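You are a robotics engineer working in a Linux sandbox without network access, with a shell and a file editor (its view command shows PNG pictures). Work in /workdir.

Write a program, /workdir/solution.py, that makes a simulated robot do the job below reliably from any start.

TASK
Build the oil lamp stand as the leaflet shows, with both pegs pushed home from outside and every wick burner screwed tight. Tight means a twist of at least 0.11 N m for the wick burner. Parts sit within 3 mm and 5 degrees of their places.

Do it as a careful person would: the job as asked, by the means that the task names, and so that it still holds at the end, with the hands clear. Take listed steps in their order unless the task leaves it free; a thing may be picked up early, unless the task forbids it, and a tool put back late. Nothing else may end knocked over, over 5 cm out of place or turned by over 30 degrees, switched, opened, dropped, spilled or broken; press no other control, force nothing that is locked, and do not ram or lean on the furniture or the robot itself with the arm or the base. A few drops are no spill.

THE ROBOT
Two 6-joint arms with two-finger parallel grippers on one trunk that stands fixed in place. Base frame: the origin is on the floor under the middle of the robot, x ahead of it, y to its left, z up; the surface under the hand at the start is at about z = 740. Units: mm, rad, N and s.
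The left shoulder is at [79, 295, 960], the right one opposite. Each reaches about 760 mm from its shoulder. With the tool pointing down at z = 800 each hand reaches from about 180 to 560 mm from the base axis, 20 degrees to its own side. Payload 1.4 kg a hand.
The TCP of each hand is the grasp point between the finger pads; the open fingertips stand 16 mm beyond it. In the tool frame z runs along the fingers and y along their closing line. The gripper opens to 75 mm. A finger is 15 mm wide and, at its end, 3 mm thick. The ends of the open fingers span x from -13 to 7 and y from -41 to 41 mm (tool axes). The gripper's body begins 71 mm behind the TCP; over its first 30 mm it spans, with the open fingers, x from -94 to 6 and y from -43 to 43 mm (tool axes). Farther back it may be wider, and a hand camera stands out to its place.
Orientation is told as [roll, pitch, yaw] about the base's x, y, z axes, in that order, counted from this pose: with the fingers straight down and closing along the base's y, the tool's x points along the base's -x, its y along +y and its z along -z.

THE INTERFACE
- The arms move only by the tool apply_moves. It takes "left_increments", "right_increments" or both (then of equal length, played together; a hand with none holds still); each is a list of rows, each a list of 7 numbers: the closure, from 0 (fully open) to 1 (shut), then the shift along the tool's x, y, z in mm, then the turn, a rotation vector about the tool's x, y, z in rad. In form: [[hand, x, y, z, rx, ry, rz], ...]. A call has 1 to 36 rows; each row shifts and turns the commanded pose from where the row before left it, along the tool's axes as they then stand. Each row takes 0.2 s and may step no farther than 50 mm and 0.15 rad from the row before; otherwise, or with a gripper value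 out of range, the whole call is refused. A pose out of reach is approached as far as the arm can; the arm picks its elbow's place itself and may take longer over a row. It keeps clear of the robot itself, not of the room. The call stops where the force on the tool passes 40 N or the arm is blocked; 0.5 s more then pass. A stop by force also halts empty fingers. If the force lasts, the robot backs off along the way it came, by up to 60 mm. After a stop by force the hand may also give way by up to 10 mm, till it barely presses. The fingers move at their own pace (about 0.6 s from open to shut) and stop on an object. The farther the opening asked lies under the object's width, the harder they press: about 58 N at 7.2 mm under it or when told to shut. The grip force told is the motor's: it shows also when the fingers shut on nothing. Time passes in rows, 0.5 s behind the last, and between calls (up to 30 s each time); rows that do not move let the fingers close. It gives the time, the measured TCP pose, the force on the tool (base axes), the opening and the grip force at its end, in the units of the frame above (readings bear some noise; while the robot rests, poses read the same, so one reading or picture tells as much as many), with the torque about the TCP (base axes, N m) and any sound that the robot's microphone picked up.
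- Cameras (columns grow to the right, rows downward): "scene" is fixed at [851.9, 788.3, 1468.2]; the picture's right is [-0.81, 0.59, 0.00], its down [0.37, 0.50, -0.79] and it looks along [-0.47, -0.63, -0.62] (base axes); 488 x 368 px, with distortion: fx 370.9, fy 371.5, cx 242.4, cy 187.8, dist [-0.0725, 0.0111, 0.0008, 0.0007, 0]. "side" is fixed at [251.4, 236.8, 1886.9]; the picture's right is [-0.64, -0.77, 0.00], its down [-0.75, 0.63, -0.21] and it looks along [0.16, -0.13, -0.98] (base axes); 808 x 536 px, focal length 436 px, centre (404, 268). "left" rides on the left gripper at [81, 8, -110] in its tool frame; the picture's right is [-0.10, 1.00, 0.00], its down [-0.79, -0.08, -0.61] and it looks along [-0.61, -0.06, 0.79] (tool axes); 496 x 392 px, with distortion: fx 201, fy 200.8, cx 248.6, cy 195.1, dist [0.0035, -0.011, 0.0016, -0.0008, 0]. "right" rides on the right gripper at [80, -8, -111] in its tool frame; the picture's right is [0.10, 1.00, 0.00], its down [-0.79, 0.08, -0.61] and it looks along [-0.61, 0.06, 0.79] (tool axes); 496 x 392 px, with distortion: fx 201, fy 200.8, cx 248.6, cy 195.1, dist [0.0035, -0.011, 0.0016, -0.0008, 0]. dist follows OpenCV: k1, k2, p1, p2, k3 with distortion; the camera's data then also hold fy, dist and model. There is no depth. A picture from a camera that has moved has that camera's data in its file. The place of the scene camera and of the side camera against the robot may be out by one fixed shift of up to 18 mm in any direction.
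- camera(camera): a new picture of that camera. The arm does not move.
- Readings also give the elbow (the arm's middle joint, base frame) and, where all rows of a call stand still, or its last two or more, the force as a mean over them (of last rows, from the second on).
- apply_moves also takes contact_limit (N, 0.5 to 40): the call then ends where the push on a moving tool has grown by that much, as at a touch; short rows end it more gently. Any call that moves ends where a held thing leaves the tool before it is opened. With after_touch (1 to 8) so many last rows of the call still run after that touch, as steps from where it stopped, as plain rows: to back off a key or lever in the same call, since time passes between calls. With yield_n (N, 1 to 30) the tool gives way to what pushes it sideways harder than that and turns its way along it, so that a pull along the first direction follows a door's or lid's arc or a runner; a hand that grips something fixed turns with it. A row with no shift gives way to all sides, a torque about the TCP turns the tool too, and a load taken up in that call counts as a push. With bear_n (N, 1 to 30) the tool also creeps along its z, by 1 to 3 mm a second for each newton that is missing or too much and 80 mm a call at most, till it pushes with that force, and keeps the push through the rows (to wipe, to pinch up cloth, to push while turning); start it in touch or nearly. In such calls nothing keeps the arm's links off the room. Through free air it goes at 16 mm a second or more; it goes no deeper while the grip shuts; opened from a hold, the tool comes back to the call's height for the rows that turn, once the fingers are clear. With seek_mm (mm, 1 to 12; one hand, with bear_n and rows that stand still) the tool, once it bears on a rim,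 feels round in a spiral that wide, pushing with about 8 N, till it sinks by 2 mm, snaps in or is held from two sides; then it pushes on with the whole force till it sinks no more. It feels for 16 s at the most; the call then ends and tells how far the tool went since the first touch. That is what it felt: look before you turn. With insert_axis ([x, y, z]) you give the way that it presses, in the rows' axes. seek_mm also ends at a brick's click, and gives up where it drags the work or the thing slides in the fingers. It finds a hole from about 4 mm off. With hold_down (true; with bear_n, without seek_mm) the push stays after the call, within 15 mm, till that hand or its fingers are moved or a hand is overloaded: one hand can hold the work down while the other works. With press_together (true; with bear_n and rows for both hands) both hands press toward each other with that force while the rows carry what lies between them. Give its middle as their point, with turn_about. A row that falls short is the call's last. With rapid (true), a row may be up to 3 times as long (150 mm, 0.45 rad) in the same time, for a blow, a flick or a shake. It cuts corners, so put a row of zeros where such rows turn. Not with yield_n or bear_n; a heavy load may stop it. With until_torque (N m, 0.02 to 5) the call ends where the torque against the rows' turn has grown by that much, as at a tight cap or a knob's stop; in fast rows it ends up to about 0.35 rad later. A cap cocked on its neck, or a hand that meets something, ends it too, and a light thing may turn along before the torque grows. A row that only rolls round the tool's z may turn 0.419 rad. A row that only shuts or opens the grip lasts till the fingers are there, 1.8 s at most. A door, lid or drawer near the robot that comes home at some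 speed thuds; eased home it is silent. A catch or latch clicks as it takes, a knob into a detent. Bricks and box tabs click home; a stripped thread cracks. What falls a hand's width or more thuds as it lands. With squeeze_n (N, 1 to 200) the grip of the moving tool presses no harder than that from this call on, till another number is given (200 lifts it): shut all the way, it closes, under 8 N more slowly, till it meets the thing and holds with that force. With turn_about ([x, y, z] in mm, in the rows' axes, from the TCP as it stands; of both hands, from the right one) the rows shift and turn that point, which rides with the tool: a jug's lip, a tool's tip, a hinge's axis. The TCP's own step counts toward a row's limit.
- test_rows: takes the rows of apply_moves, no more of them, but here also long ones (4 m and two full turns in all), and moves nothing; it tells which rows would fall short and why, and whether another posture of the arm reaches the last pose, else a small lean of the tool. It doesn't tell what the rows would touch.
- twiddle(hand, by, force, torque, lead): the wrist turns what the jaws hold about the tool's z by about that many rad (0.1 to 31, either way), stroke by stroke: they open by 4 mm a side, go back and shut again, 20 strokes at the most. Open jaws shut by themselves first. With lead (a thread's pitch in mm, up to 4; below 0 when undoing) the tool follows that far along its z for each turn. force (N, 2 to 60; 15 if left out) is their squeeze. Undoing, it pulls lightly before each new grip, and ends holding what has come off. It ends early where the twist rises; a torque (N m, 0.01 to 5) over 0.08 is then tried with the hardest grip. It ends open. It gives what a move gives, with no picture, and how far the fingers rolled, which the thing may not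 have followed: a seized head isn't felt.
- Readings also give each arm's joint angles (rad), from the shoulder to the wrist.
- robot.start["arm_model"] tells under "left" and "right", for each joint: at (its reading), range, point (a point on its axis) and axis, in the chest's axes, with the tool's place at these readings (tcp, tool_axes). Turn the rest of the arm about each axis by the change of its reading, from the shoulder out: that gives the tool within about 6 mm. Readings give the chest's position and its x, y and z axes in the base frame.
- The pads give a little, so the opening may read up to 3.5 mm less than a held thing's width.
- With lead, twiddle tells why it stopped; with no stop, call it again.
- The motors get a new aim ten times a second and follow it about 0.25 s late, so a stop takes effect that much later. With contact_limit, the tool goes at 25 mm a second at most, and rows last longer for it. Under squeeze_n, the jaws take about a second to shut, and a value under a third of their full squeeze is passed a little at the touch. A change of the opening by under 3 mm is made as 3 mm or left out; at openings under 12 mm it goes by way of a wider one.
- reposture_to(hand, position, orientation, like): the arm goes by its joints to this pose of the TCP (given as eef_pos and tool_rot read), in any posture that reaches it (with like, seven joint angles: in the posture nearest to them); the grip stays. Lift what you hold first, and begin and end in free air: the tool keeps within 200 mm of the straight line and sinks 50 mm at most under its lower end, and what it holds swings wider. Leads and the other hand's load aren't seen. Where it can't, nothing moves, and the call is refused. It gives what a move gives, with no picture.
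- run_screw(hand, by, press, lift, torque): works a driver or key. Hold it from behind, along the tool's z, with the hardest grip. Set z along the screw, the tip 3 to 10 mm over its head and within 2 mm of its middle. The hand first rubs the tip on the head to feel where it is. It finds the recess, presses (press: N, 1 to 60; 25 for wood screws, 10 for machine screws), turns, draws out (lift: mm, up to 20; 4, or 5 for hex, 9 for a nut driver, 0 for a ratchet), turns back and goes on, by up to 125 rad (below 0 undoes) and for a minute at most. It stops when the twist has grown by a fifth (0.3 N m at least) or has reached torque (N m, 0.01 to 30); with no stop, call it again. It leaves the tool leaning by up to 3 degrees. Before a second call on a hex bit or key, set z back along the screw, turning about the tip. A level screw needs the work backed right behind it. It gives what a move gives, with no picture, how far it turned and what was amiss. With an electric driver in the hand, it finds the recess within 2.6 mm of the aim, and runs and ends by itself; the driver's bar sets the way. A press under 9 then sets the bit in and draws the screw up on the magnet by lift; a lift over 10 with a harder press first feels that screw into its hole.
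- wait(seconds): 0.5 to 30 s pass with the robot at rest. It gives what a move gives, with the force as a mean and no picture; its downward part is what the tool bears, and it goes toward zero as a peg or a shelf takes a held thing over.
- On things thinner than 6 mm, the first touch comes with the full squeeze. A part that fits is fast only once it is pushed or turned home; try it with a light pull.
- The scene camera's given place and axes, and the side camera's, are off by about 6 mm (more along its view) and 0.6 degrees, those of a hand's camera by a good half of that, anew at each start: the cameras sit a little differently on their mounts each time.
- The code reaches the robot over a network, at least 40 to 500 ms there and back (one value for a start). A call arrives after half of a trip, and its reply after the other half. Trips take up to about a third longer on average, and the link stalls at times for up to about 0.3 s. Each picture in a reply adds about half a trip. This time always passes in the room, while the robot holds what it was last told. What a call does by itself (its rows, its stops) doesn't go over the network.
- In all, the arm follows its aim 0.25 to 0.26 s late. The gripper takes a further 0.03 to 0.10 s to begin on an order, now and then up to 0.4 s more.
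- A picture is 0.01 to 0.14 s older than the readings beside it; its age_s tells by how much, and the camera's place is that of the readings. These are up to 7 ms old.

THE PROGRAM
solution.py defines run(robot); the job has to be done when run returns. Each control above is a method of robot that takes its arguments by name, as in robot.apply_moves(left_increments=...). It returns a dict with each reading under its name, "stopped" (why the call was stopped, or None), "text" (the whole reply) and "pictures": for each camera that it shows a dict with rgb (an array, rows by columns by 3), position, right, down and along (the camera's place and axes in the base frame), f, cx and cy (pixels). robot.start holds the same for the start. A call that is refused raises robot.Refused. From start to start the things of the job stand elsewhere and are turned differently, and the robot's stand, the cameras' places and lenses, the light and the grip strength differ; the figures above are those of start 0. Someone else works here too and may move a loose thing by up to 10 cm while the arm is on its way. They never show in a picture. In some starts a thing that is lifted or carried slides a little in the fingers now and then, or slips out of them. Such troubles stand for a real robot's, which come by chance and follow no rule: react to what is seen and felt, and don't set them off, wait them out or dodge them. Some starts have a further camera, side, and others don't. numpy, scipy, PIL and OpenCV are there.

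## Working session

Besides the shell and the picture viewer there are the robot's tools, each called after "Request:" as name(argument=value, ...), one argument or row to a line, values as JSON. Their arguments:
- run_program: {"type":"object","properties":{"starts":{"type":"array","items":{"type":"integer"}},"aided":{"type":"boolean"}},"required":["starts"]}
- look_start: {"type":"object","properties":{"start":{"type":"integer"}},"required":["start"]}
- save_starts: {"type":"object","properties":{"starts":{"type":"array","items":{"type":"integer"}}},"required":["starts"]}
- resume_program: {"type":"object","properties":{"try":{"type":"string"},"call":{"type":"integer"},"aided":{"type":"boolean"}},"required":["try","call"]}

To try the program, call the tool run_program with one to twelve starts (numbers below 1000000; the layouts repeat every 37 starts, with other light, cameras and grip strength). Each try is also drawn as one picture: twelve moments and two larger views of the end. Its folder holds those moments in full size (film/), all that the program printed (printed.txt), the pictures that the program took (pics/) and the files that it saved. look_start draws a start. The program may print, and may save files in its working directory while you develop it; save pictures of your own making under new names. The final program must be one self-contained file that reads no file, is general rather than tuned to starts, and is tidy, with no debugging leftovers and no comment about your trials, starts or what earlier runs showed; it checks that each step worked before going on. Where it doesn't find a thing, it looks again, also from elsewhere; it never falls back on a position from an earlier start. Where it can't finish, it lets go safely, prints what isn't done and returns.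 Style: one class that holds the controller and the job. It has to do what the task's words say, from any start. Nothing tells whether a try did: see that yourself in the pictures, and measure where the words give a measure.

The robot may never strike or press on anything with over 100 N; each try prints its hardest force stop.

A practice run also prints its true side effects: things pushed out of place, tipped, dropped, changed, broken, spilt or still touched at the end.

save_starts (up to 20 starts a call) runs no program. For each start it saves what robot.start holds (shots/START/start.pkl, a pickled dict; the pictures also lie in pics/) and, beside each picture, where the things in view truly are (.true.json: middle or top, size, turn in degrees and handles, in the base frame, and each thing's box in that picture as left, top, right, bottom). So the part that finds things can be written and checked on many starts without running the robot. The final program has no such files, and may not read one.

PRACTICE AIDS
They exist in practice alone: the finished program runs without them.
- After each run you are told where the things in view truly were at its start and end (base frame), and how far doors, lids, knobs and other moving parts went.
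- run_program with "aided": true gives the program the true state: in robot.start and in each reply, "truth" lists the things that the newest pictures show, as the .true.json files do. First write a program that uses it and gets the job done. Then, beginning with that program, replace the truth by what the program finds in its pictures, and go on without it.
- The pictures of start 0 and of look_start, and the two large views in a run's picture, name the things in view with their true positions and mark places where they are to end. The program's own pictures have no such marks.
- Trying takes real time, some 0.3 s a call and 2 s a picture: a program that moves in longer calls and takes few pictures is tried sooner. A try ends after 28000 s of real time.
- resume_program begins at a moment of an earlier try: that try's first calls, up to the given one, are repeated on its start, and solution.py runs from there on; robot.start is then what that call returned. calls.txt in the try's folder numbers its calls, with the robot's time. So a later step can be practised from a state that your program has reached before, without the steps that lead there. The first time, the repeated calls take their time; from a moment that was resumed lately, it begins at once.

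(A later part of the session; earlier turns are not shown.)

```bash
cd /workdir && cat src/c_est.py
```

```text
# ---------------------------------------------------------------- controller and job

OFFSETS = np.array([9, 7, 6, 35, 35, 40]) * 1e-3  # how far the joints' zeros may be out
GIVE = np.array([0, -2, -1, -19, -4, 0]) * 1e-3  # how they usually yield to the hand's weight
PLAY = np.array([1.2, 1.2, 1.5, 2.5, 2.5, 3.0]) * 1e-3  # joint error that no calibration explains
MODEL_ERROR = spread(0.12, 0.0012)
STANDOFF = 45.0  # how far the hand stops short of a part
SLACK, SNUG = 9.0, 5.0  # how far each finger stays beside a part on the table, and on the stand
LIFT = 15 * Z
PITCH = 2.0
MOST_LAG = 128.0  # the robot stops a tool that is much farther than this from its command
# Where each hand looks over the table from: x, y, heading and tilt.
LOOKOUTS = [(320, 190, -0.3, 0.1), (300, 130, -0.9, 0.1), (420, 140, -0.6, 0.25), (510, 200, -0.25, 0.25),
            (490, 430, 0, 0.2), (330, 520, 0.8, 0.15), (270, 300, 0.9, 0.05), (300, 390, 0.1, 0.1)]
SQUEEZE = {"post": 40, "rail": 45, "peg": 45, "green": 25, "yellow": 25, "burner": 30, "chimney": 12,
           "finial": 35}


class Setback(Exception):
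    """A step did not go as planned."""


class LampStand:
    """The controller of both arms, and the job."""

    def __init__(self, robot):
        self.robot, self.reading = robot, robot.start
        self.random = np.random.default_rng(0)
        self.covariance, self.nodes, self.things = np.zeros((0, 0)), [], []
        self.steps, self.mapped, self.upset = leaflet(), False, False
        self.hints, self.losses, self.mishaps = [], [], []
        self.peg_pushes = 0
        self.table_top = 40.0 * (np.abs(CELLS[:, :, 0, :2] - [475, 0]) < [275, 620]).all(-1)
        self.note_clutter(170.0 * (CELLS[:, :, 0, 0] > 200))
        self.arms = [self.new_arm("left", 1), self.new_arm("right", -1)]
        for arm in self.arms:
            self.calibrate_camera(self.view(arm, robot.start["pictures"][arm.name]))

    # ------------------------------------------------------------ estimation

    def new_node(self, covariance, **fields):
        """Adds six unknowns to the filter: a frame on a parent, or one value for each joint."""
        count = len(self.covariance)
        self.covariance = np.pad(self.covariance, (0, 6))
        self.covariance[count:, count:] = covariance
        self.nodes.append(Record(at=slice(count, count + 6), **fields))
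        return self.nodes[-1]

    def new_arm(self, name, side):
        """An arm of unknown errors. These are known to leave the TCP true at its home place."""
        read_pose = self.read_pose(name)
        arm = Record(name=name, side=side, joints=backward(side, aimed([310, 300 * side, 960], 0, 0)),
                     mount=inverse(read_pose) @ camera_pose(self.reading["pictures"][name]),
                     table=np.float32([-0.15, 0.09]), lead=np.array([-STICTION, STICTION]),
                     closure=0.0, load=None, parked=False, in_doubt=False)
        arm.offset, arm.give, arm.play = (
            self.new_node(np.diag(size ** 2), value=mean)
            for size, mean in ((OFFSETS, np.zeros(6)), (np.abs(GIVE) + 0.003, GIVE), (PLAY, np.zeros(6))))
        arm.foot = self.new_node(spread([20, 20, 8], 0.003), parent=None, frame=shift(shoulder(side)))
        arm.tool = self.new_node(spread(2, 0.012), parent=arm, frame=np.eye(4))
        arm.camera = self.new_node(spread([2.5, 2, 3.5], 0.005), parent=arm.tool, frame=arm.mount)
        arm.image = self.new_node(spread(0, 0), parent=None, frame=np.eye(4))  # of what it holds
        tool, slopes = self.locate(arm.tool)
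        information = np.diag([0.4, 0.4, 0.4, 0, 0, 0])
        self.update(slopes, information, information @ difference(forward(side, arm.joints), tool))
        self.note_joints(arm, backward(side, read_pose))
        arm.aim = arm.joints.copy()
        return arm

    def true_joints(self, arm, joints):
        return joints + arm.offset.value + arm.play.value + arm.give.value * sag(joints)

    def locate(self, node):
        """The pose of a node in the room, and how it depends on the filter's unknowns."""
        if node is None:
            return np.eye(4), np.zeros((6, len(self.covariance)))
        is_arm = hasattr(node, "joints")
        parent, slopes = self.locate(node.foot if is_arm else node.parent)
        if is_arm:
            joints = self.true_joints(node, node.joints)
            frame = parent @ shift(-shoulder(node.side)) @ forward(node.side, joints)
            turns = jacobian(node.side, joints)
            own = [(node.offset, turns), (node.play, turns),
                   (node.give, turns * sag(joints))]
        else:
            frame, own = parent @ node.frame, [(node, np.eye(6))]
        slopes = lever(frame[:3, 3] - parent[:3, 3]) @ slopes
        for unknown, effect in own:
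            slopes[:, unknown.at] += twice(parent[:3, :3]) @ effect
        return frame, slopes

    def where(self, node):
        return self.locate(node)[0]

    def relative(self, node, other):
        """The pose of a node, and how its place against another node depends on the unknowns."""
        (frame, slopes), (origin, others) = self.locate(node), self.locate(other)
        return frame, slopes - lever(frame[:3, 3] - origin[:3, 3]) @ others

    def update(self, slopes, information, pull):
        """One Kalman step, with a measurement in information form."""
        cross = self.covariance @ slopes.T
        gain = cross @ np.linalg.inv(np.eye(6) + information @ (slopes @ cross + MODEL_ERROR))
        self.covariance -= gain @ information @ cross.T
        self.covariance = (self.covariance + self.covariance.T) / 2
        steps = gain @ pull
        for node in self.nodes:
            if hasattr(node, "value"):
                node.value = node.value + steps[node.at]
            else:
                node.frame = nudged(node.frame, steps[node.at])

    def loosen(self, node, covariance):
        """Makes a node less certain, by a covariance in the room's axes."""
        axes = twice(self.where(node.parent)[:3, :3])
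        self.covariance[node.at, node.at] += axes.T @ covariance @ axes

    def attach(self, node, parent):
        """Lets a node ride on another from now on, where it now is."""
        frame, slopes = self.relative(node, parent)
        origin = self.where(parent)
        change = np.eye(len(self.covariance))
        change[node.at] = twice(origin[:3, :3].T) @ slopes
        self.covariance = change @ self.covariance @ change.T
        node.parent, node.frame = parent, inverse(origin) @ frame

    def assume(self, node, parent, frame, covariance):
        """Forgets where a node was and puts it at a frame on a parent."""
        self.covariance[node.at], self.covariance[:, node.at] = 0, 0
        node.parent, node.frame = parent, frame
        self.loosen(node, covariance)

    def note_joints(self, arm, joints):
        """Takes over new joint readings; the play changes as the joints travel."""
        travel = np.abs(joints - arm.joints)
        kept = np.exp(-travel / 0.4 - travel.sum() / 1.5)
        arm.joints, arm.play.value = joints, arm.play.value * kept
        self.covariance[arm.play.at] *= kept[:, None]
        self.covariance[:, arm.play.at] *= kept
        self.covariance[arm.play.at, arm.play.at] += np.diag((1 - kept ** 2) * PLAY ** 2)

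    def new_thing(self, kind, frame, covariance):
        thing = self.new_node(covariance, kind=kind, shape=SHAPES[kind], parent=None, frame=frame,
                              eyes=[], trusted=False, misses=0, votes=0, seen=None, seat=None, way_out=LIFT)
        self.things.append(thing)
        return thing

    def unseat(self, thing):
        if thing.seat:
            thing.seat.thing, thing.seat.done, thing.seat = None, False, None

    def forget(self, thing):
        for node in self.nodes:
            if getattr(node, "parent", None) is thing:
                self.attach(node, None)
        self.unseat(thing)
        self.things.remove(thing)
        self.nodes.remove(thing)
        self.covariance = np.delete(np.delete(self.covariance, thing.at, 0), thing.at, 1)
        for index, node in enumerate(self.nodes):
            node.at = slice(6 * index, 6 * index + 6)

    def sure(self, kind):
        """The parts of a kind that were seen from enough places."""
        return [thing for thing in self.things if thing.kind == kind and thing.trusted]

    def missing(self):
        return [kind for kind, count in COUNTS.items() if len(self.sure(kind)) < count]

    # ------------------------------------------------------------ seeing

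    def gap(self, arm):
        return float(self.reading[arm.name + "_finger_gap"])

    def picture(self, arm):
        return self.robot.camera(camera=arm.name)["pictures"][arm.name]

    def view(self, arm, picture):
        """The view that a picture of a hand camera gives, with both hands masked out."""
        self.note_joints(arm, backward(arm.side, camera_pose(picture) @ inverse(arm.mount)))
        view = view_of(picture, self.where(arm.camera))
        view.arm, tool, gap = arm, self.where(arm.tool), self.gap(arm)
        slider = np.array([[7, 23, -68.5], [7, -35, -68.5], [7, -35, -90], [7, 23, -90]]) + gap / 2 * Y
        housing = np.array([[-5, -44, -72], [-5, 44, -72], [-5, 50, -130], [-5, -50, -130]])
        for corners in (*on_fingers(FINGER, gap), slider * [1, arm.side, 1], housing):
            fill(view.covered, project(view, apply(tool, corners)))
        other = self.other(arm)
        for *centre, radius in np.column_stack(self.balls(other, other.joints, self.gap(other))):
            away = depth(view, np.array(centre))
            if away > 40:
                cv2.circle(view.covered, np.rint(project(view, np.array(centre))).astype(int).tolist(),
                           int((radius + 6) * view.focal[0] / away), 1, -1)
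        view.covered = widened(view.covered, 3)
        self.note_table(view)
        return view

    def note_table(self, view):
        """Finds the blue of the table, which all other colours are counted from."""
        grid = np.mgrid[220:760:10, -480:480:10, TABLE:TABLE + 1].reshape(3, -1).T
        values = read(view.chroma, project(view, grid)[:, None])[:, 0]
        values = values[in_sight(view, grid) & (values[:, 1] - values[:, 0] > 0.14)]
        if len(values) > 150:
            view.arm.table = np.median(values, 0)
        view.table = view.arm.table

    def calibrate_camera(self, view):
        """Finds where the camera sits on the hand, from the outline of the fingers."""
        frame, slopes = self.relative(view.arm.tool, view.arm.camera)
        bare = Record(**{**vars(view), "covered": np.zeros_like(view.covered)})
        found = fit(bare, finger_shape(self.gap(view.arm)), frame,
                    slopes @ self.covariance @ slopes.T + MODEL_ERROR, solids_of([]), self.random)
        if found and found.support > 0.6:
            self.update(slopes, found.information / 4, found.pull / 4)

    def blockers(self, but):
        """What can hide a thing: the shelf and all other things, except glass in a hand."""
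        clear = [arm.load for arm in self.arms if arm.load and arm.load.kind == "chimney"]
        return solids_of(self.bodies(but, *clear) + [SHELF])

    def match(self, view, thing, doubt=0):
        """Fits one thing to a view, within its own uncertainty and some further doubt."""
        view.frame = self.where(view.arm.camera)
        frame, slopes = self.relative(view.arm.image if thing is view.arm.load else thing, view.arm.camera)
        covariance = slopes @ self.covariance @ slopes.T + MODEL_ERROR + doubt
        found = fit(view, thing.shape, frame, covariance, self.blockers(thing), self.random)
        if found:
            found.slopes = slopes
            found.good = (found.support > (0.5 if np.all(doubt == 0) else 0.58) and found.weakest > 0.35
                          and (found.colour > 0.3 or thing.trusted and found.support > 0.65 > 2 * found.bare)
                          and found.step @ np.linalg.solve(covariance, found.step) < 25
                          and found.count * found.support > 14)
        return found

    def measure(self, view, thing, doubt=0):
        """Lets the filter learn from a thing in a view, if it is there."""
        found = thing.seen = self.match(view, thing, doubt)
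        if not (found and found.good):
            return False
        self.loosen(thing, np.zeros((6, 6)) + 4 * doubt)
        self.update(found.slopes, found.information, found.pull)
        view.frame = self.where(view.arm.camera)
        if found.support > 0.62 and found.share > 0.5:
            thing.misses = 0
            if all(np.linalg.norm(view.frame[:3, 3] - eye) > 60 for eye in thing.eyes):
                thing.eyes = thing.eyes[-4:] + [view.frame[:3, 3]]
                thing.trusted |= len(thing.eyes) >= (5 if self.toppled(thing) else 2 + (thing.kind == "chimney"))
        if thing.parent is None and thing.kind == "finial" and self.upright(thing):
            self.orient(view, thing)
        if thing.parent is None and thing.kind in ("post", "green", "yellow", "burner") and self.toppled(thing):
            self.reverse(view, thing)
        return True

    def reverse(self, view, thing):
        """Turns a lying part end for end if its outline in all views so far suggests so."""
        middle = shift(thing.shape.solids[0, :3])
        other = thing.frame @ middle @ spin(np.pi * X) @ inverse(middle)
        match = (0.5 - likeness(view, "cloth")) * (1 - (view.covered | silhouette(view, self.bodies(thing))))
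        now, then = (match[silhouette(view, [(thing.shape, frame)]) > 0].sum() for frame in (thing.frame, other))
        thing.votes += now - then
        if thing.votes < 0:
            thing.frame, thing.votes = other, -thing.votes

    def orient(self, view, finial):
        """Turns the finial as its outline in all views so far suggests; edges alone may mislead."""
        frames = shift(finial.frame[:3, 3]) @ turns(36)[:18]
        match = (likeness(view, finial.shape.colour) - 0.5) * (1 - view.covered)
        finial.votes = finial.votes + np.array(
            [match[silhouette(view, [(finial.shape, frame)]) > 0].sum() for frame in frames])
        best = frames[finial.votes.argmax()]
        if abs(best[:3, 0] @ finial.frame[:3, 1]) > 0.25:
            finial.frame = best
            self.loosen(finial, spread(0, [0, 0, 0.15]))

    def sliding(self, thing, size, turn):
        """The doubt about a thing that may have been moved along what it rests on."""
        return spread([size, size, 0], [0, 0, turn * (thing.kind not in ROUND or not self.upright(thing))])

    def upright(self, thing):
        return abs(self.where(thing)[2, 2]) > 0.9

    def toppled(self, thing):
        """Whether a part rests in a way that is unusual for it."""
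        return thing.kind != "finial" and self.upright(thing) == (thing.kind == "peg")

    def state(self):
        return self.covariance.copy(), [dict(vars(node)) for node in self.nodes]

    def restore(self, state):
        self.covariance = state[0].copy()
        for node, fields in zip(self.nodes, state[1]):
            vars(node).update(fields)

    def track(self, view):
        """Measures all things in a view. In doubt, the match that most of them agree with counts."""
        sizes = []
        for thing in self.things:
            points = apply(self.where(thing), thing.shape.skin)
            sizes.append(in_sight(view, points).sum() / np.linalg.norm(points - view.frame[:3, 3], axis=1).mean())
            thing.seen = None
        things = [self.things[index] for index in np.argsort(sizes)[::-1] if sizes[index] > 0.01]
        slopes = [self.relative(thing, view.arm.camera)[1][:3] for thing in things]
        if all(np.trace(each @ self.covariance @ each.T) < 7 ** 2 for each in slopes[:3]):
            for thing in things:
                self.measure(view, thing)
            return
        start, outcomes = self.state(), []
        for first in sorted(things, key=lambda thing: thing.kind in ("base", "rail", "chimney"))[:6]:
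            self.restore(start)
            rest = [thing for thing in [first] + [thing for thing in things if thing is not first]
                    if not self.measure(view, thing)]
            rest = [thing for thing in rest if not self.measure(view, thing) and self.amiss(thing)]
            outcomes.append((sum(thing.seen.support for thing in things if self.found(thing)), self.state()))
            if len(rest) <= len(things) / 6:
                break
        self.restore(max(outcomes, key=lambda each: each[0])[1])
        view.frame = self.where(view.arm.camera)

    def found(self, thing):
        return bool(thing.seen and thing.seen.good)

    def amiss(self, thing):
        """Whether the last view should have shown a thing well, and did not."""
        return bool(thing.seen and not thing.seen.good and thing.seen.share > 0.6 and thing.seen.count > 18)

    def weed(self, view):
        """Follows the loose parts that have shifted, and forgets those that are not there."""
        for thing in list(filter(self.amiss, self.things)):
            bare = thing.seen.bare
            if not thing.trusted:
                self.lose(thing)
            elif thing.parent is None and not self.measure(view, thing, self.sliding(thing, 3, 0.05)):
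                thing.misses += 6 if bare > 0.75 else 3 if bare > 0.5 else 0.5
                if thing.misses > 5 and thing.kind not in ("base", "rail"):
                    self.lose(thing)
        for thing in sorted(self.things, key=lambda thing: len(thing.eyes)):
            if thing.seen and thing.parent is None and thing.kind not in ("base", "rail") and self.clashes(thing):
                self.forget(thing)

    def clashes(self, thing):
        points = apply(self.where(thing), np.vstack([thing.shape.skin, thing.shape.solids[:, :3]]))
        return distance(points, solids_of(self.bodies(thing))).min() < -5

    def lose(self, thing):
        """Forgets a part. If it was ever well seen, the search for it begins at that place."""
        if len(thing.eyes) > 1:
            self.losses.append(self.where(thing)[:3, 3])
        self.forget(thing)

    def guess(self, view, kinds, patch, ignored):
        """Adds the part that explains a patch best, if one does."""
        guesses = sorted(((overlap, kind, frame) for kind in kinds
                          for overlap, frame in propose(view, kind, patch, ignored, TABLE) if overlap > 0.5),
                         key=lambda each: -each[0])
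        best, choice = 0.66, None
        for overlap, kind, rest in guesses[:4]:
            blind = kind == "finial" and rest[2, 2] > 0.9  # the patch may not show how it is turned
            for frame in rest @ turns(10)[:5 if blind else 1]:
                thing = self.new_thing(kind, frame, spread(0.1, 0.002))
                away = np.linalg.norm((frame - view.frame)[:3, 3])
                found = self.match(view, thing, self.sliding(thing, away / 50, 0.2 if blind else 0.12))
                if (found and found.good and np.linalg.eigvalsh(found.information[:2, :2])[0] > 0.05
                        and not self.clashes(thing)):
                    score = found.support + (overlap - 0.75) / 4 - 0.1 * self.toppled(thing)
                    if score > best:
                        best, choice = score, (kind, nudged(frame, found.step * [1, 1, 0, 0, 0, 1]))
                self.forget(thing)
        if choice:
            thing = self.new_thing(*choice, spread(0.1, 0.002))
            self.measure(view, thing, self.sliding(thing, 4, 0.1))
        elif guesses:
            self.hints.insert(0, guesses[0][2][:3, 3])

    def discover(self, view):
        """Looks for the missing parts among the patches that no known part accounts for."""
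        for colour in COLOURS:
            kinds = [kind for kind in self.missing() if SHAPES[kind].colour == colour]
            if not kinds:
                continue
            known = widened(silhouette(view, self.bodies()), 2)
            ignored = known | view.covered
            if {"base", "rail"} <= {thing.kind for thing in self.things}:
                ignored |= backdrop(view, known)
            for patch in patches(view, colour, ignored):
                self.guess(view, kinds, patch, ignored)
        for thing in list(self.things):
            if not thing.trusted and thing.kind not in self.missing():
                self.forget(thing)

    def stand(self):
        """The base and all that is seated on it."""
        return [seat.thing for seat in self.seats() if seat.thing]

    def follow_stand(self, view):
        """Measures all things in a view, and looks farther round if the stand is not where it was."""
        start, stand, outcomes = self.state(), self.stand(), []
        for size in (0, 8, 30):
            self.restore(start)
            if size:
                self.loosen(stand[0], self.sliding(stand[0], size, size / 250))
            self.track(view)
            if sum(map(self.amiss, stand)) <= sum(map(self.found, stand)):
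                return
            outcomes.append(self.state())
        self.restore(outcomes[0])
        view.frame = self.where(view.arm.camera)

    def look(self, arm, picture=None):
        view = self.view(arm, picture or self.picture(arm))
        self.follow_stand(view)
        view.found, view.amiss = sum(map(self.found, self.things)), sum(map(self.amiss, self.things))
        self.weed(view)
        self.discover(view)
        return view

    def note_clutter(self, heights):
        """Keeps the distance of each cell from the unknown things, which stand this high."""
        near = distance(CELLS[:, :, 1].reshape(-1, 3), solids_of(self.bodies())) < 10
        self.heights = heights * ~near.reshape(heights.shape)
        empty = CELLS[..., 2] >= TABLE + self.heights[..., None]
        empty[-1, -1, 0] = False
        self.clutter = np.float32(ndimage.distance_transform_edt(empty) * CELL - CELL)
```

```bash
cd /workdir && cat src/d_mov.py
```

```text
    # ------------------------------------------------------------ reach and clearance

    def other(self, arm):
        return self.arms[arm is self.arms[0]]

    def reach(self, arm, tools, spare=0.03):
        """The joint readings that truly put the tool at these poses; NaN where none do."""
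        foot = arm.foot.frame @ shift(-shoulder(arm.side))
        true = backward(arm.side, inverse(foot) @ tools @ inverse(arm.tool.frame))
        joints = true - arm.offset.value - arm.play.value
        for _ in range(2):
            joints = joints + true - self.true_joints(arm, joints)
        inside = ((joints > LOWEST + spare) & (joints < HIGHEST - spare)).all(-1)
        return np.where((inside & (joints[..., 2] > 0.38 + 2 * spare))[..., None], joints, np.nan)

    def frames(self, arm, joints):
        """The true displacement of the links, and the true pose of the tool."""
        foot = arm.foot.frame @ shift(-shoulder(arm.side))
        frames = foot @ links(arm.side, self.true_joints(arm, joints))
        return frames, frames[..., 5, :, :] @ TOOL @ arm.tool.frame

    def balls(self, arm, joints, gap, load=None):
        """Centres and radii of balls that cover the arm, and what it carries."""
        frames, tool = self.frames(arm, joints)
        hand = [hand_balls(gap)]
        if load:
            hand.append(np.pad(apply(load.frame, load.shape.skin), ((0, 0), (0, 1))))
        groups = [(tool, np.concatenate(hand))]
        groups += [(frames[..., index, :, :], rows) for index, rows in LINK_BALLS.items()]
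        return (np.concatenate([apply(frame, rows[:, :3]) for frame, rows in groups], -2),
                np.concatenate([rows[:, 3] for _, rows in groups]))

    def bodies(self, *but):
        return [(thing.shape, self.where(thing)) for thing in self.things if thing not in but]

    def clearance(self, arm, joints, gap, solids, load=None):
        """For each posture, the least room between the arm and anything else."""
        centres, radii = self.balls(arm, joints, gap, load)
        points, hand = centres.reshape(-1, 3), hand_balls(gap)
        room = np.minimum(distance(points, solids), points[:, 2] - TABLE + 2)
        room = np.minimum(room, sample(self.clutter, points))
        as_read = apply(forward(arm.side, joints), hand[:, :3])  # by this the robot guards itself
        guard = distance(as_read.reshape(-1, 3), solids_of(TRUNK)).reshape(as_read.shape[:-1])
        return np.minimum((room.reshape(centres.shape[:-1]) - radii).min(-1),
                          (guard - hand[:, 3]).min(-1))

    def limbs(self, arm, margin):
        """An arm as a few coarse bodies."""
        centres, radii = self.balls(arm, arm.joints, self.gap(arm))
        fingers = apply(self.where(arm.tool), np.array([[-20, 0, -35]]))[0]
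        return [(Record(solids=[np.r_[centre, [radius + margin] * 3, 1]]), np.eye(4))
                for centre, radius in [*zip(centres, radii), (fingers, 30)] if radius > 15]

    def obstacles(self, arm):
        """All that a moving arm has to keep off: the things, the trunk and the other arm."""
        return solids_of(self.bodies(arm.load) + TRUNK + self.limbs(self.other(arm), 15))

    def route(self, arm, goal, gap):
        """Postures that lead the arm to a goal, clear of everything."""
        solids, ends = self.obstacles(arm), np.array([arm.joints, goal])
        tools = self.frames(arm, ends)[1]
        inward = unit((shoulder(arm.side) - tools[:, :3, 3]) * [1, 1, 0])
        moves = [shift(up * Z + back * inward) @ tools
                 for up in (25, 60, 110, 170, 240) for back in (0, 50, 120, 200)]
        swings = self.random.uniform(*np.sort(ends[:, 0]) + [-0.3, 0.3], 40) * -arm.side
        places = shoulder(arm.side) + apply(spin(swings[:, None] * Z), self.random.uniform(
            [[220, 0, -60]], [[520, 0, 220]], (40, 1, 3)))[:, 0]
        moves.append(aimed(places, swings, self.random.uniform(0, 0.9, 40)))
        stops = self.reach(arm, np.concatenate(moves))
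        stops = stops[np.isfinite(stops[:, 0])]
        margin = 22.0
        stops = np.concatenate([ends, stops[self.clearance(arm, stops, gap, solids, arm.load) > 8]])
        tight = np.minimum(self.clearance(arm, ends, gap, solids, arm.load) - 2, margin)
        costs = np.linalg.norm((stops[:, None] - stops) * SWEEP, axis=-1) + 15
        checked = {}
        for least in (margin, 8.0, 3.0):
            open_costs = costs.copy()
            for _ in range(600):
                before = csgraph.dijkstra(open_costs, indices=1, return_predecessors=True)[1]
                if before[0] < 0:
                    break
                way = [0]
                while way[-1] != 1:
                    way.append(before[way[-1]])
                for leg in zip(way, way[1:]):
                    if leg not in checked:
                        postures = np.linspace(*stops[list(leg)], int(costs[leg] / 10) + 2)
                        away = np.linalg.norm((postures[:, None] - ends) * SWEEP, axis=-1)
                        checked[leg] = (self.clearance(arm, postures, gap, solids, arm.load),
                                        (tight + 0.15 * away).min(1))
                    room, allowed = checked[leg]
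                    if (room < np.minimum(allowed, least)).any():
                        open_costs[leg] = open_costs[leg[::-1]] = np.inf
                        break
                else:
                    return stops[way]
        raise Setback("no clear way for the %s arm" % arm.name)

    # ------------------------------------------------------------ moving

    def read_pose(self, name):
        turn = Rotation.from_euler("xyz", self.reading[name + "_tool_rot"]).as_matrix()
        return pose(turn, self.reading[name + "_eef_pos"]) @ DOWN

    def take(self, reply):
        self.reading = reply
        for arm in self.arms:
            joints = backward(arm.side, self.read_pose(arm.name))
            told = np.delete(reply[arm.name + "_joint angles"], 2)
            self.note_joints(arm, joints if np.abs(joints - told).max() < 0.003 else told)
        return reply

    def send(self, aims, **options):
        """Plays lists of commanded postures, one list for each arm that is to move.

        Gives the reason if the robot stopped on the way.
        """
        paths = [np.vstack([arm.aim, path]) for arm, path in aims]
        while True:
            rows = [rows_between(forward(arm.side, path)) for (arm, _), path in zip(aims, paths)]
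            long = np.flatnonzero(np.max([np.linalg.norm(each.reshape(-1, 2, 3), axis=2) / [48, 0.145]
                                          for each in rows], (0, 2)) > 1)
            if not len(long):
                break
            paths = [np.insert(path, long + 1, (path[long] + path[long + 1]) / 2, 0) for path in paths]
        for first in range(0, len(rows[0]), 36):
            for (arm, _), path, each in zip(aims, paths, rows):
                options[arm.name + "_increments"] = [[arm.closure, *row]
                                                     for row in each[first:first + 36].tolist()]
                arm.aim = path[:first + 37][-1]
            if reason := self.take(self.robot.apply_moves(**options))["stopped"]:
                for arm, _ in aims:
                    self.relax(arm)
                return reason
        return None

    def with_lead(self, arm, path):
        """Commands that make the joints follow a path although they stick."""
        pull, result = np.zeros(6), []
        for step, joints in zip(np.diff(path, axis=0, prepend=[arm.joints]), path):
            pull = np.clip(pull + step / 0.0012, -1, 1)
            result.append(joints + arm.lead.mean(0) + pull * (arm.lead[1] - arm.lead[0]) / 2)
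        arm.pull = pull
        return np.clip(result, LOWEST + 0.003, HIGHEST - 0.003)

    def follow(self, ways, pace, learn=True):
        """Moves arms together along lists of postures, at so many mm a row at most."""
        lengths = np.max([np.linalg.norm(np.diff(way, axis=0) * SWEEP, axis=1) for _, way in ways], 0)
        marks = np.r_[0, np.cumsum(lengths + 1e-6)]
        time = np.linspace(0, 1, int(1.5 * marks[-1] / pace) + 3)[1:]
        share = np.r_[time * time * (3 - 2 * time), 1]
        aims = [(arm, self.with_lead(arm, np.column_stack(
            [np.interp(share * marks[-1], marks, column) for column in np.transpose(way)])))
            for arm, way in ways]
        if reason := self.send(aims):
            raise Setback(reason)
        for arm, way in ways if learn else ():
            short = way[-1] - arm.joints
            if np.abs(short).max() > 0.014:
                self.relax(arm)
            else:
                arm.lead = arm.lead + short * (0.1 + 0.3 * np.array([arm.pull < -0.9, arm.pull > 0.9]))
                arm.lead = np.clip(arm.lead, [-2 * STICTION, 0 * STICTION], [0 * STICTION, 2 * STICTION])

    def relax(self, arm):
        """Commands the arm to be just where it is, after a call that changed its command."""
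        arm.aim = arm.joints + arm.lead.mean(0)
        tool = forward(arm.side, arm.aim)
        self.take(self.robot.reposture_to(
            hand=arm.name, position=tool[:3, 3].tolist(), like=np.insert(arm.aim, 2, 0).tolist(),
            orientation=Rotation.from_matrix((tool @ DOWN)[:3, :3]).as_euler("xyz").tolist()))

    def through(self, arm, tools):
        """The present posture, and those that take the tool on through these poses."""
        way = self.reach(arm, tools, spare=0.0)
        if np.isnan(way).any():
            raise Setback("out of the %s arm's reach" % arm.name)
        return np.vstack([arm.joints, way])

    def glide(self, arm, tool, pace=12.0, learn=True):
        self.follow([(arm, self.through(arm, between(self.where(arm.tool), tool)))], pace, learn)

    def behind(self, arm, tool):
        """The tool pose drawn back by the standoff, or by as much of it as the arm reaches."""
        tools = tool @ shift(-np.linspace(STANDOFF, 0, 10)[:, None] * Z)
        return tools[np.isfinite(self.reach(arm, tools, spare=0.01)[:, 0]).argmax()]

    def back_off(self, arm):
        self.glide(arm, self.behind(arm, self.where(arm.tool)))

    def travel(self, arm, tool, gap=None, alone=True):
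        if alone:
            self.park(self.other(arm))
        arm.parked, goal = False, self.reach(arm, tool, spare=0.0)
        if np.isnan(goal).any():
            raise Setback("out of the %s arm's reach" % arm.name)
        cramped = gap and self.clearance(arm, arm.joints, gap, self.obstacles(arm)) < 4
        if gap is not None and not cramped:
            arm.closure = 1 - gap / OPENING
        self.follow([(arm, self.route(arm, goal, self.gap(arm) if gap is None or cramped else gap))], 35.0)
        if cramped:
            self.fingers([arm], gap)

    def park(self, arm):
        if not arm.parked:
            self.travel(arm, aimed([290, 430 * arm.side, 1000], 0.2 * arm.side, 0.15), OPENING, alone=False)
            arm.parked = True

    def miss(self, arm, tool, point=np.eye(4)):
        """The step that a point on the tool still has to make for the tool to be at a pose."""
        return difference(tool @ point, self.where(arm.tool) @ point)

    def settle(self, arm, tool, tolerance, point=np.eye(4), tries=4):
        """Corrects the tool's pose till a point on it is within a tolerance; counts the moves."""
        for count in range(tries):
            if np.linalg.norm(self.miss(arm, tool, point) * [1, 1, 0.5, 25, 25, 25]) < tolerance:
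                return count
            self.glide(arm, tool)
        return tries

    def fingers(self, arms, gap, **options):
        for arm in arms:
            arm.closure = float(np.clip(1 - gap / OPENING, 0, 1))
        self.send([(arm, [arm.aim] * 4) for arm in arms], **options)

    def loaded(self, arm, joints, wrench):
        """The command that makes the arm, in a posture, bear on something with a force and torque."""
        torques = wrench @ jacobian(arm.side, self.true_joints(arm, joints))
        bend = torques / STIFFNESS
        return joints + arm.lead.mean(0) + bend + np.clip(bend / 0.01, -1, 1) * STICTION

    def press(self, pushes):
        """Pushes with (arm, force, point) for a moment, and eases off again."""
        aims = []
        for arm, force, point in pushes:
            wrench = np.r_[force, np.cross(point - self.where(arm.tool)[:3, 3], force)]
            aims.append((arm, [self.loaded(arm, arm.joints, share * wrench)
                               for share in (0.2, 0.4, 0.6, 0.8, 1, 1)]))
        self.send(aims)
        self.send([(arm, np.linspace(arm.aim, arm.joints + arm.lead.mean(0), 4)[1:])
                   for arm, _, _ in pushes])
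```

```bash
cd /workdir && cat src/e_grip.py
```

```text
    # ------------------------------------------------------------ finding the parts

    def survey(self):
        """Looks over the whole table, and maps the parts and whatever else stands there."""
        tours = []
        while self.things:
            self.forget(self.things[0])
        for arm in self.arms:
            tours.append([])
            for x, y, heading, tilt in LOOKOUTS:
                with contextlib.suppress(Setback):
                    self.travel(arm, aimed([x, y * arm.side, 972], heading * arm.side, tilt))
                tours[-1].append((arm, self.picture(arm), self.reading))
        views = self.map_out(tours)
        views += map(self.outline, self.hunt())
        for view in views:
            view.frame = self.frames(view.arm, view.joints)[1] @ view.arm.camera.frame
        top, heights = carve(views, self.bodies() + TRUNK)
        self.table_top = ndimage.distance_transform_edt(np.pad(top, 1))[1:-1, 1:-1] * CELL
        self.note_clutter(heights)
        self.mapped = True

    def outline(self, view):
        """Keeps no more of a view than where it shows the bare table."""
        view.cloth, view.joints = np.uint8(likeness(view, "cloth") > 0.5), view.arm.joints
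        grey = view.image.mean(2)
        view.bright = np.uint8(grey > 0.7 * np.median(np.append(grey[view.cloth > 0], 80)))
        view.image = view.light = view.chroma = view.maps = None
        return view

    def map_out(self, tours):
        """Works through each arm's pictures twice, in one order after another till all agree."""
        blank, latest = self.state(), self.reading
        for attempt in range(12):
            del self.things[:], self.nodes[len(blank[1]):]
            first = 2 * (attempt // 2) % len(tours[0])
            shots = [shot for tour in tours[::(-1) ** attempt] for shot in tour[first:] + tour[:first]]
            for _ in range(2):
                self.restore(blank)
                together = np.reshape([lever(thing.frame[:3, 3] - 400 * X) for thing in self.things], (-1, 6))
                apart = np.kron(np.eye(len(self.things)), spread([3, 3, 0.1], [0.002, 0.002, 0.03]))
                self.covariance = block_diag(
                    self.covariance, apart + together @ spread([6, 6, 0], [0, 0, 0.02]) @ together.T)
                views = []
                for arm, picture, reading in shots:
                    self.take(reading)
                    views.append(self.outline(self.look(arm, picture)))
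            found, amiss = np.sum([(view.found, view.amiss) for view in views], 0)
            if amiss < found * (0.15 + 0.03 * attempt) and self.sure("base") and self.sure("rail"):
                break
        self.take(latest)
        return views

    def go_and_see(self, arms, point, nearest, taste):
        """Takes one of some arms to where it sees a point; a function rates the line of sight."""
        options, count, steepest = [], 700, 0.8 + 0.6 * ramp(point[2], 800, 950)
        floor = TABLE + max([SHAPES[kind].skin[:, 2].max() for kind in self.missing()], default=0) + 30
        for arm in arms:
            other = self.other(arm)
            screens = solids_of(self.bodies(other.load) + TRUNK + self.limbs(other, 0) * bool(other.load))
            swing = np.arctan2(*(point - shoulder(arm.side))[1::-1])
            tools = aimed(point, swing + self.random.uniform(-1.2, 1.2, count),
                          self.random.uniform(0, steepest, count))
            ranges = self.random.uniform(nearest, 450, count)
            rays = unit(self.random.uniform([-0.55, -0.6, 1], [0.2, 0.6, 1], (count, 3)))
            tools = tools @ shift(-ranges[:, None] * rays - arm.mount[:3, 3])
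            joints = self.reach(arm, tools, spare=0.08)
            able = np.flatnonzero(np.isfinite(joints[:, 0]) & (tools[:, 2, 3] > floor))
            for index in able[self.clearance(arm, joints[able], OPENING, self.obstacles(arm)) > 35]:
                eye = apply(tools[index], arm.mount[None, :3, 3])[0]
                sight = unit(eye - point)
                cost = (ranges[index] + self.random.uniform(0, 120) + taste(sight) + 40 * arm.parked
                        + 300 * hidden((point + 45 * sight)[None], eye, screens)[0]
                        + 300 * (np.linalg.norm(eye - self.where(arm.camera)[:3, 3]) < 90))
                options.append((cost, arm, tools[index]))
        for _, arm, tool in sorted(options, key=lambda each: each[0])[:3]:
            with contextlib.suppress(Setback):
                self.travel(arm, tool, OPENING, alone=len(arms) > 1)
                return arm
        return None

    def peek(self, point, nearest=170, taste=lambda sight: 0):
        """Looks at a point from one of the places that a hand can get to."""
        arm = self.go_and_see(self.arms, point, nearest, taste)
        return arm and self.look(arm)

    def hunt(self):
        """Takes more views, of the likeliest places first, while parts are missing."""
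        for attempt in range(12):
            if not self.missing():
                self.losses = []
                return
            places = [self.where(thing)[:3, 3] for thing in self.things if not thing.trusted]
            if places and attempt % 4 < 3:
                place = self.random.choice(places)
            elif self.losses and attempt % 3 < 2:
                place = self.random.choice(self.losses) + self.random.normal(0, 12 * attempt, 3)
            elif self.hints and attempt % 2:
                place = self.hints.pop()
            else:
                odds = ((self.table_top > 30) * (1 + 20 * (np.abs(self.heights - 70) < 60))).ravel()
                place = self.random.choice(CELLS[:, :, 0].reshape(-1, 3), p=odds / odds.sum())
            view = self.peek(np.r_[place[:2], TABLE + 20], nearest=250)
            if view:
                yield view

    # ------------------------------------------------------------ choosing moves

    def seats(self):
        return [seat for step in self.steps for seat in step]

    def seat_pose(self, seat, height=0.0):
        """Where a part belongs, or so much before that on its way in."""
        if seat.on is None:
            return self.where(seat.thing)
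        under = self.where(seat.on.thing) if seat.on.thing else self.seat_pose(seat.on)
        return under @ seat.frame @ shift(height * Z)

    def planned(self, steps):
        return [(SHAPES[seat.kind], self.seat_pose(seat)) for step in steps for seat in step if not seat.thing]

    def loose(self, *kinds):
        return [thing for kind in kinds or GRIPS.keys() - {"rail"} for thing in self.sure(kind) if not thing.seat]

    def strain(self, joints):
        """A cost for postures near the ends of the joints' travel."""
        spare = np.minimum(joints - LOWEST, HIGHEST - joints).min(-1)
        return 0.12 / spare + 2 * ramp(joints[..., 2], 1.0, 0.4) ** 2 + 0.3 * joints[..., 5] ** 2

    def rate(self, arm, kind, frame, bodies, slack, way_in=LIFT):
        """The cost of each grip, under each symmetry, on a part at a pose among other bodies."""
        choices = GRIPS[kind]
        tools = frame @ SYMMETRIES[kind] @ np.array([grip.frame for grip in choices])[:, None]
        widths = np.array([grip.width for grip in choices])[:, None]
        costs = np.full(tools.shape[:2], np.inf)
        joints = self.reach(arm, np.stack([tools, tools @ shift(-18 * Z), tools @ shift(-STANDOFF * Z),
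                                           shift(way_in) @ tools]))
        cramped = np.isnan(joints[2, ..., 0]) & (kind == "peg")  # the fingers soon clear a peg
        joints[2][cramped] = joints[1][cramped]
        able = np.isfinite(joints[..., 0]).all(0) & (tools[..., 2, 2] < 0.1)
        others = solids_of(bodies + TRUNK)
        for width in np.unique(widths[able.any(1)]):
            chosen, wide = able & (widths == width), min(width + 2 * slack, OPENING)
            room = np.full(chosen.shape, 99.0)
            for stage, gap in ((0, wide), (0, width), (1, wide), (2, wide), (3, width)):
                room[chosen] = np.minimum(room[chosen], self.clearance(arm, joints[stage][chosen], gap, others))
                chosen &= room > 1.5
            costs[chosen] = 4 / room[chosen] + self.strain(joints[0][chosen])
        lean = np.arctan2(-tools[..., 2, 0], -tools[..., 2, 2])
        eyes = apply(tools[np.isfinite(costs)] @ shift(-STANDOFF * Z), arm.mount[None, :3, 3])[:, 0]
        costs[np.isfinite(costs)] += 2.5 * hidden(eyes, frame[:3, 3] + way_in, others)
        for tool in self.mishaps:
            costs += 5 * (np.linalg.norm((tools - tool) * [80, 80, 80, 1], axis=(-2, -1)) < 70)
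        return (costs + 2 * (lean - 0.2) ** 2 + 3 * tools[..., 2, 1] ** 2 + 2 * cramped
                + np.array([grip.cost for grip in choices])[:, None])

    def station(self, kind, frame, bodies, slack, way_in=LIFT, thing=None, seat=None):
        """A pose at which a part is taken or left, with the costs of all grips of both arms."""
        costs = np.array([self.rate(arm, kind, frame, bodies, slack, way_in) for arm in self.arms])
        return Record(kind=kind, frame=frame, slack=slack, way_in=way_in, thing=thing, seat=seat,
                      costs=costs, best=costs.min(2))

    def start_of(self, thing, bodies):
        return self.station(thing.kind, self.where(thing), bodies, SNUG if thing.parent else SLACK,
                            thing.way_out, thing=thing)

    def stops_for(self, thing):
        """Free places on the table where a part can be left, in the rests that may help."""
        bodies = self.bodies(thing) + self.planned(self.steps)
        grid = np.mgrid[250:500:15, -540:541:15, TABLE + 15:TABLE + 16].reshape(3, -1).T
        solids = solids_of(bodies + TRUNK)
        room = np.min([distance(grid, solids), sample(self.clutter, grid), sample(self.table_top, grid) + 10], 0)
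        awkward = np.linalg.norm(np.abs(grid[:, :2]) - [350, 170], axis=1) / 8
        families = RESTS[thing.kind][thing.kind == "peg":1 if self.upright(thing) and thing.kind != "peg" else None]
        stops = []
        for _ in range(8):
            best = np.argmax(np.minimum(room, 110) - awkward)
            for frame in shift(grid[best] - 15 * Z) @ np.concatenate([family[::2] for family in families]):
                skin = apply(frame, thing.shape.skin)
                if min(distance(skin, solids).min(), sample(self.clutter, skin).min(),
                       sample(self.table_top, skin).min() - 10) > 12:
                    stops.append(self.station(thing.kind, frame, bodies, SLACK))
                    stops[-1].best += (110 - min(room[best], 110)) / 30
            room = np.minimum(room, np.linalg.norm(grid - grid[best], axis=1) - 60)
        return stops

    def find_way(self, things, seats, ignored=()):
        """The moves of the cheapest way from a part to a seat or, with no seats, aside."""
        def link(one, two):
            return (one.best + two.best).min() if one.kind == two.kind else np.inf

        starts = [self.start_of(thing, self.bodies(thing, *ignored)) for thing in things]
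        ends = [self.station(seat.kind, self.seat_pose(seat, seat.short),
                             self.bodies(*ignored, *(thing for thing in things if thing.parent)), SNUG,
                             (seat.rim + 8) * self.seat_pose(seat)[:3, 2], seat=seat) for seat in seats]
        direct = np.array([[link(start, end) for end in ends] for start in starts])
        pairs = sorted(zip(*linear_sum_assignment(np.minimum(direct, 25))), key=lambda pair: direct[pair])
        if pairs and direct[pairs[0]] < 14:
            return [self.move_between(starts[pairs[0][0]], ends[pairs[0][1]])]
        for start in sorted(starts, key=lambda each: each.best.min()):
            if np.isinf(start.best.min()):
                break
            stops = self.stops_for(start.thing)
            nodes = [start, *stops, *ends]
            graph = np.array([[np.inf if one.seat else link(one, two) + 6 for two in nodes] for one in nodes])
            costs, before = csgraph.dijkstra(graph, indices=0, return_predecessors=True)
            costs[:len(nodes) - len(ends) if ends else 1] = np.inf
            if np.isfinite(costs.min()):
                way = [costs.argmin()]
                while way[0]:
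                    way.insert(0, before[way[0]])
                return [self.move_between(nodes[one], nodes[two]) for one, two in zip(way, way[1:])]
        return []

    def move_between(self, start, end):
        arm, index = np.unravel_index((start.best + end.best).argmin(), start.best.shape)
        taken, left = (SYMMETRIES[start.kind][each.costs[arm, index].argmin()] for each in (start, end))
        grip = GRIPS[start.kind][index]
        tools = np.array([start.frame @ taken, end.frame @ left]) @ grip.frame
        passed = [tools, tools @ shift(-18 * Z), tools @ shift(-STANDOFF * Z), shift([start.way_in, end.way_in]) @ tools]
        return Record(arm=self.arms[arm], thing=start.thing, end=end, width=grip.width,
                      gap=min(grip.width + 2 * start.slack, OPENING),
                      turn=taken @ inverse(left), grip=left @ grip.frame, tools=np.concatenate(passed))

    def rooms(self, things, arm, tools, gap):
        """How near the arm comes to each of some things with its tool at these poses."""
        centres, radii = self.balls(arm, self.reach(arm, tools, spare=0.0), gap)
        return np.array([np.nanmin(distance(centres.reshape(-1, 3), solids_of([(thing.shape, self.where(thing))]))
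                                   .reshape(-1, len(radii)) - radii) for thing in things])

    def within_reach(self, thing, *ignored):
        return np.isfinite(self.start_of(thing, self.bodies(thing, *ignored)).best.min())

    def next_move(self, things, seats):
        """A move that brings one of these parts on, if need be by clearing a neighbour away."""
        if moves := self.find_way(things, seats):
            return moves[0]
        movable = [thing for thing in self.loose() if thing not in things and self.within_reach(thing)]
        if movable and (moves := self.find_way(things, seats, movable)):
            rooms = [self.rooms(movable, move.arm, move.tools, move.gap) for move in moves]
            return self.clearing(movable[np.min(rooms, 0).argmin()])
        for thing in things:
            if not (thing.parent or self.within_reach(thing, *movable)):
                thing.trusted, thing.eyes = False, []  # it may have been mistaken
        raise Setback("no grip reaches the %s" % things[0].kind)

    def clearing(self, thing):
        if moves := self.find_way([thing], []):
            return moves[0]
        raise Setback("there is no room to work")

    # ------------------------------------------------------------ taking and carrying

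    def sight(self, arm, thing, doubt):
        """Takes a picture in which a thing has to be found, if need be a little out of place."""
        view = self.look(arm)
        return thing in self.things and (self.found(thing) or self.measure(view, thing, doubt))

    def in_tool_axes(self, arm, covariance, thing):
        """A covariance about the point of pinch in the tool's axes, as one of a thing's pose."""
        tool = self.where(arm.tool)
        change = lever(self.where(thing)[:3, 3] - apply(tool, PINCH[None])[0]) @ twice(tool[:3, :3])
        return change @ covariance @ change.T

    def approach(self, arm, thing, grip, gap, alone=True):
        """Brings the open fingers round a part, and makes sure on the way that it is still there."""
        def at(back):
            return self.where(thing) @ grip @ shift(-back * Z)

        def check(needed):
            if not self.sight(arm, thing, self.sliding(thing, 5, 0.1)) and needed:
                thing.trusted = not thing.seen or thing.seen.count < 25
            if (thing not in self.sure(thing.kind)
                    or (np.abs(difference(at(0), planned)) > [12] * 3 + [0.25] * 3).any()):
                raise Setback("the %s is not where it was" % thing.kind)

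        planned = at(0)
        far = self.reach(arm, between(at(STANDOFF), at(120)))
        if np.isfinite(far).all() and self.clearance(arm, far, gap, self.obstacles(arm)).min() > 5:
            self.travel(arm, at(120), gap, alone)
            check(needed=False)
            self.glide(arm, at(STANDOFF), pace=25)
        else:
            self.travel(arm, self.behind(arm, at(0)), gap, alone)
        check(needed=True)
        self.settle(arm, self.behind(arm, at(0)), 4, shift(PINCH), tries=1)
        self.glide(arm, at(12))
        check(needed=False)
        self.settle(arm, at(0), 1.5, shift(PINCH), tries=5)
        if np.linalg.norm(self.miss(arm, at(0), shift(PINCH))[:3]) > 5:
            raise Setback("the hand does not get to the %s" % thing.kind)

    def shut_on(self, arms, thing, widths):
        self.fingers(arms, 0, squeeze_n=SQUEEZE[thing.kind])
        if not all(-5 < self.gap(arm) - width < 3 for arm, width in zip(arms, widths)):
            self.loosen(thing, self.sliding(thing, 4, 0.1))
            raise Setback("the fingers missed the %s" % thing.kind)

    def pick(self, move):
        arm, thing = move.arm, move.thing
        thing.frame = thing.frame @ move.turn
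        self.approach(arm, thing, move.grip, move.gap)
        self.shut_on([arm], thing, [move.width])
        arm.origin, arm.width = self.where(thing), self.gap(arm)
        self.hold(arm, thing, move.grip)
        self.look(arm)
        self.draw_out(arm)
        self.check_load(arm)

    def draw_out(self, arm):
        """Lifts the carried part off the table, or draws it out of a seat."""
        way, arm.load.way_out = arm.load.way_out, LIFT
        self.glide(arm, shift(way) @ self.where(arm.tool))

    def hold(self, arm, thing, grip):
        """Notes that the fingers have shut on a thing, and so have centred and squared it."""
        self.attach(thing, arm.tool)
        self.loosen(thing, self.in_tool_axes(arm, spread([0.7, 3, 0.3], [0.04, 0.006, 0.06]), thing))
        arm.load, arm.in_doubt = thing, False
        sight = unit(self.where(thing)[:3, 3] - self.where(arm.camera)[:3, 3])
        self.assume(arm.image, thing, np.eye(4), spread(0.15, 0.006) + shift_doubt(sight, 2))
        offset = difference(shift(PINCH), thing.frame @ grip @ shift(PINCH))
        slopes = np.zeros((6, len(self.covariance)))
        slopes[:, thing.at] = lever(PINCH - thing.frame[:3, 3])
        squared = np.array([X, Z])
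        if thing.kind == "finial":  # its round shaft may be held at any roll
            squared = unit(np.cross(Y, thing.frame[None, :3, 2]))
            self.loosen(thing, turn_doubt(self.where(thing)[:3, 2], 0.15 * (not self.upright(thing))))
        information = block_diag(np.outer(Y, Y) / 0.4 ** 2, squared.T @ squared / 0.01 ** 2)
        self.update(slopes, information, information @ offset)

    def holds(self, arm):
        return self.gap(arm) > arm.width - 6

    def check_load(self, arm):
        """Looks how the carried thing now sits between the fingers, where it may have slid down."""
        thing = arm.load
        if not self.holds(arm):
            raise Setback("the %s slipped out" % thing.kind)
        self.loosen(thing, self.in_tool_axes(arm, spread([0.3, 0.05, 0.3], [0.002, 0.004, 0.002]), thing))
        picture, slide = self.picture(arm), spread([0.5, 0.5, 5], 0)
        view = self.view(arm, picture)
        fast, slid = (self.match(view, thing, doubt) for doubt in (0, slide))
        if fast and slid and slid.good and slid.support > fast.support + 0.07 and slid.step[2] < -1:
            self.measure(view, thing, slide)
            arm.in_doubt = True
        self.look(arm, picture)
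        arm.in_doubt |= self.amiss(thing)

    def witness(self, arm):
        """Has the other hand's camera see the carried thing from the side, where any slip shows."""
        thing, other, closing = arm.load, self.other(arm), self.where(arm.tool)[:3, 1]
        doubt = self.in_tool_axes(arm, spread([3, 0.3, 3], [0.01, 0.1, 0.01]), thing)
        arm.in_doubt, seen = False, False
        for scale in () if thing.kind in ("peg", "burner") else (1, 1, 9):  # the fingers hide these two
            if not self.go_and_see([other], self.where(thing)[:3, 3], 170, lambda sight: -400 * abs(sight @ closing)):
                break
            view, before = self.view(other, self.picture(other)), self.state()
            self.loosen(thing, scale * doubt)
            self.track(view)
            if seen := self.found(thing) and thing.seen.support > 0.6:
                break
            self.restore(before)
        self.park(other)
        self.look(arm)
        if not seen and self.amiss(thing) and not self.sight(arm, thing, 4 * doubt):
            raise Setback("the %s is not seen in the hand" % thing.kind)

    def carrying(self, arm, frame):
        """The tool pose that brings the carried thing to a pose."""
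        return frame @ inverse(arm.load.frame)

    def align(self, arm, target, tolerance, rounds):
        """Brings the carried thing to a pose that a function gives, by sight."""
        for _ in range(rounds):
            self.check_load(arm)
            if arm.in_doubt:
                self.witness(arm)
            if self.settle(arm, self.carrying(arm, target()), tolerance, arm.load.frame) == 0:
                return

    def release(self, arm, parent):
        """Lets go of the carried thing and draws the hand back; tells whether it is still seen."""
        thing, arm.load = arm.load, None
        self.attach(thing, parent)
        thing.votes = 0
        self.loosen(thing, spread(1, np.array([1, 1, thing.kind not in ROUND]) * 0.02))
        self.fingers([arm], self.gap(arm) + 11)
        self.relax(arm)
        self.back_off(arm)
        return self.sight(arm, thing, spread(3, 0.06))

    def set_down(self, arm, frame):
        """Leaves the carried part on the table."""
        thing = arm.load
        self.travel(arm, self.carrying(arm, shift(LIFT) @ frame))
        self.align(arm, lambda: shift(6 * Z) @ frame, 1.5, rounds=2)
        self.glide(arm, self.carrying(arm, shift(-2 * Z) @ frame), pace=5, learn=False)
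        if not self.release(arm, None):
            thing.trusted = False
            raise Setback("the %s did not stay where it was left" % thing.kind)

    def put_back(self, arm):
        """Leaves the carried part where it came from or, if the hand cannot, at a free place."""
        thing = arm.load
        frames = [arm.origin] if apply(arm.origin, thing.shape.skin)[:, 2].min() < TABLE + 8 else []
        frames = np.reshape(frames + [stop.frame for stop in self.stops_for(thing)], (-1, 1, 4, 4))
        frames = (frames @ SYMMETRIES[thing.kind]).reshape(-1, 4, 4)
        tools = self.carrying(arm, frames)
        joints = self.reach(arm, np.stack([tools, shift(LIFT) @ tools, tools @ shift(-STANDOFF * Z)], 1))
        for index in np.flatnonzero(np.isfinite(joints).all((1, 2))):
            if self.clearance(arm, joints[index], self.gap(arm) + 11, self.obstacles(arm)).min() > 1:
                return self.set_down(arm, frames[index])
        raise Setback("there is no place for the %s" % thing.kind)
```

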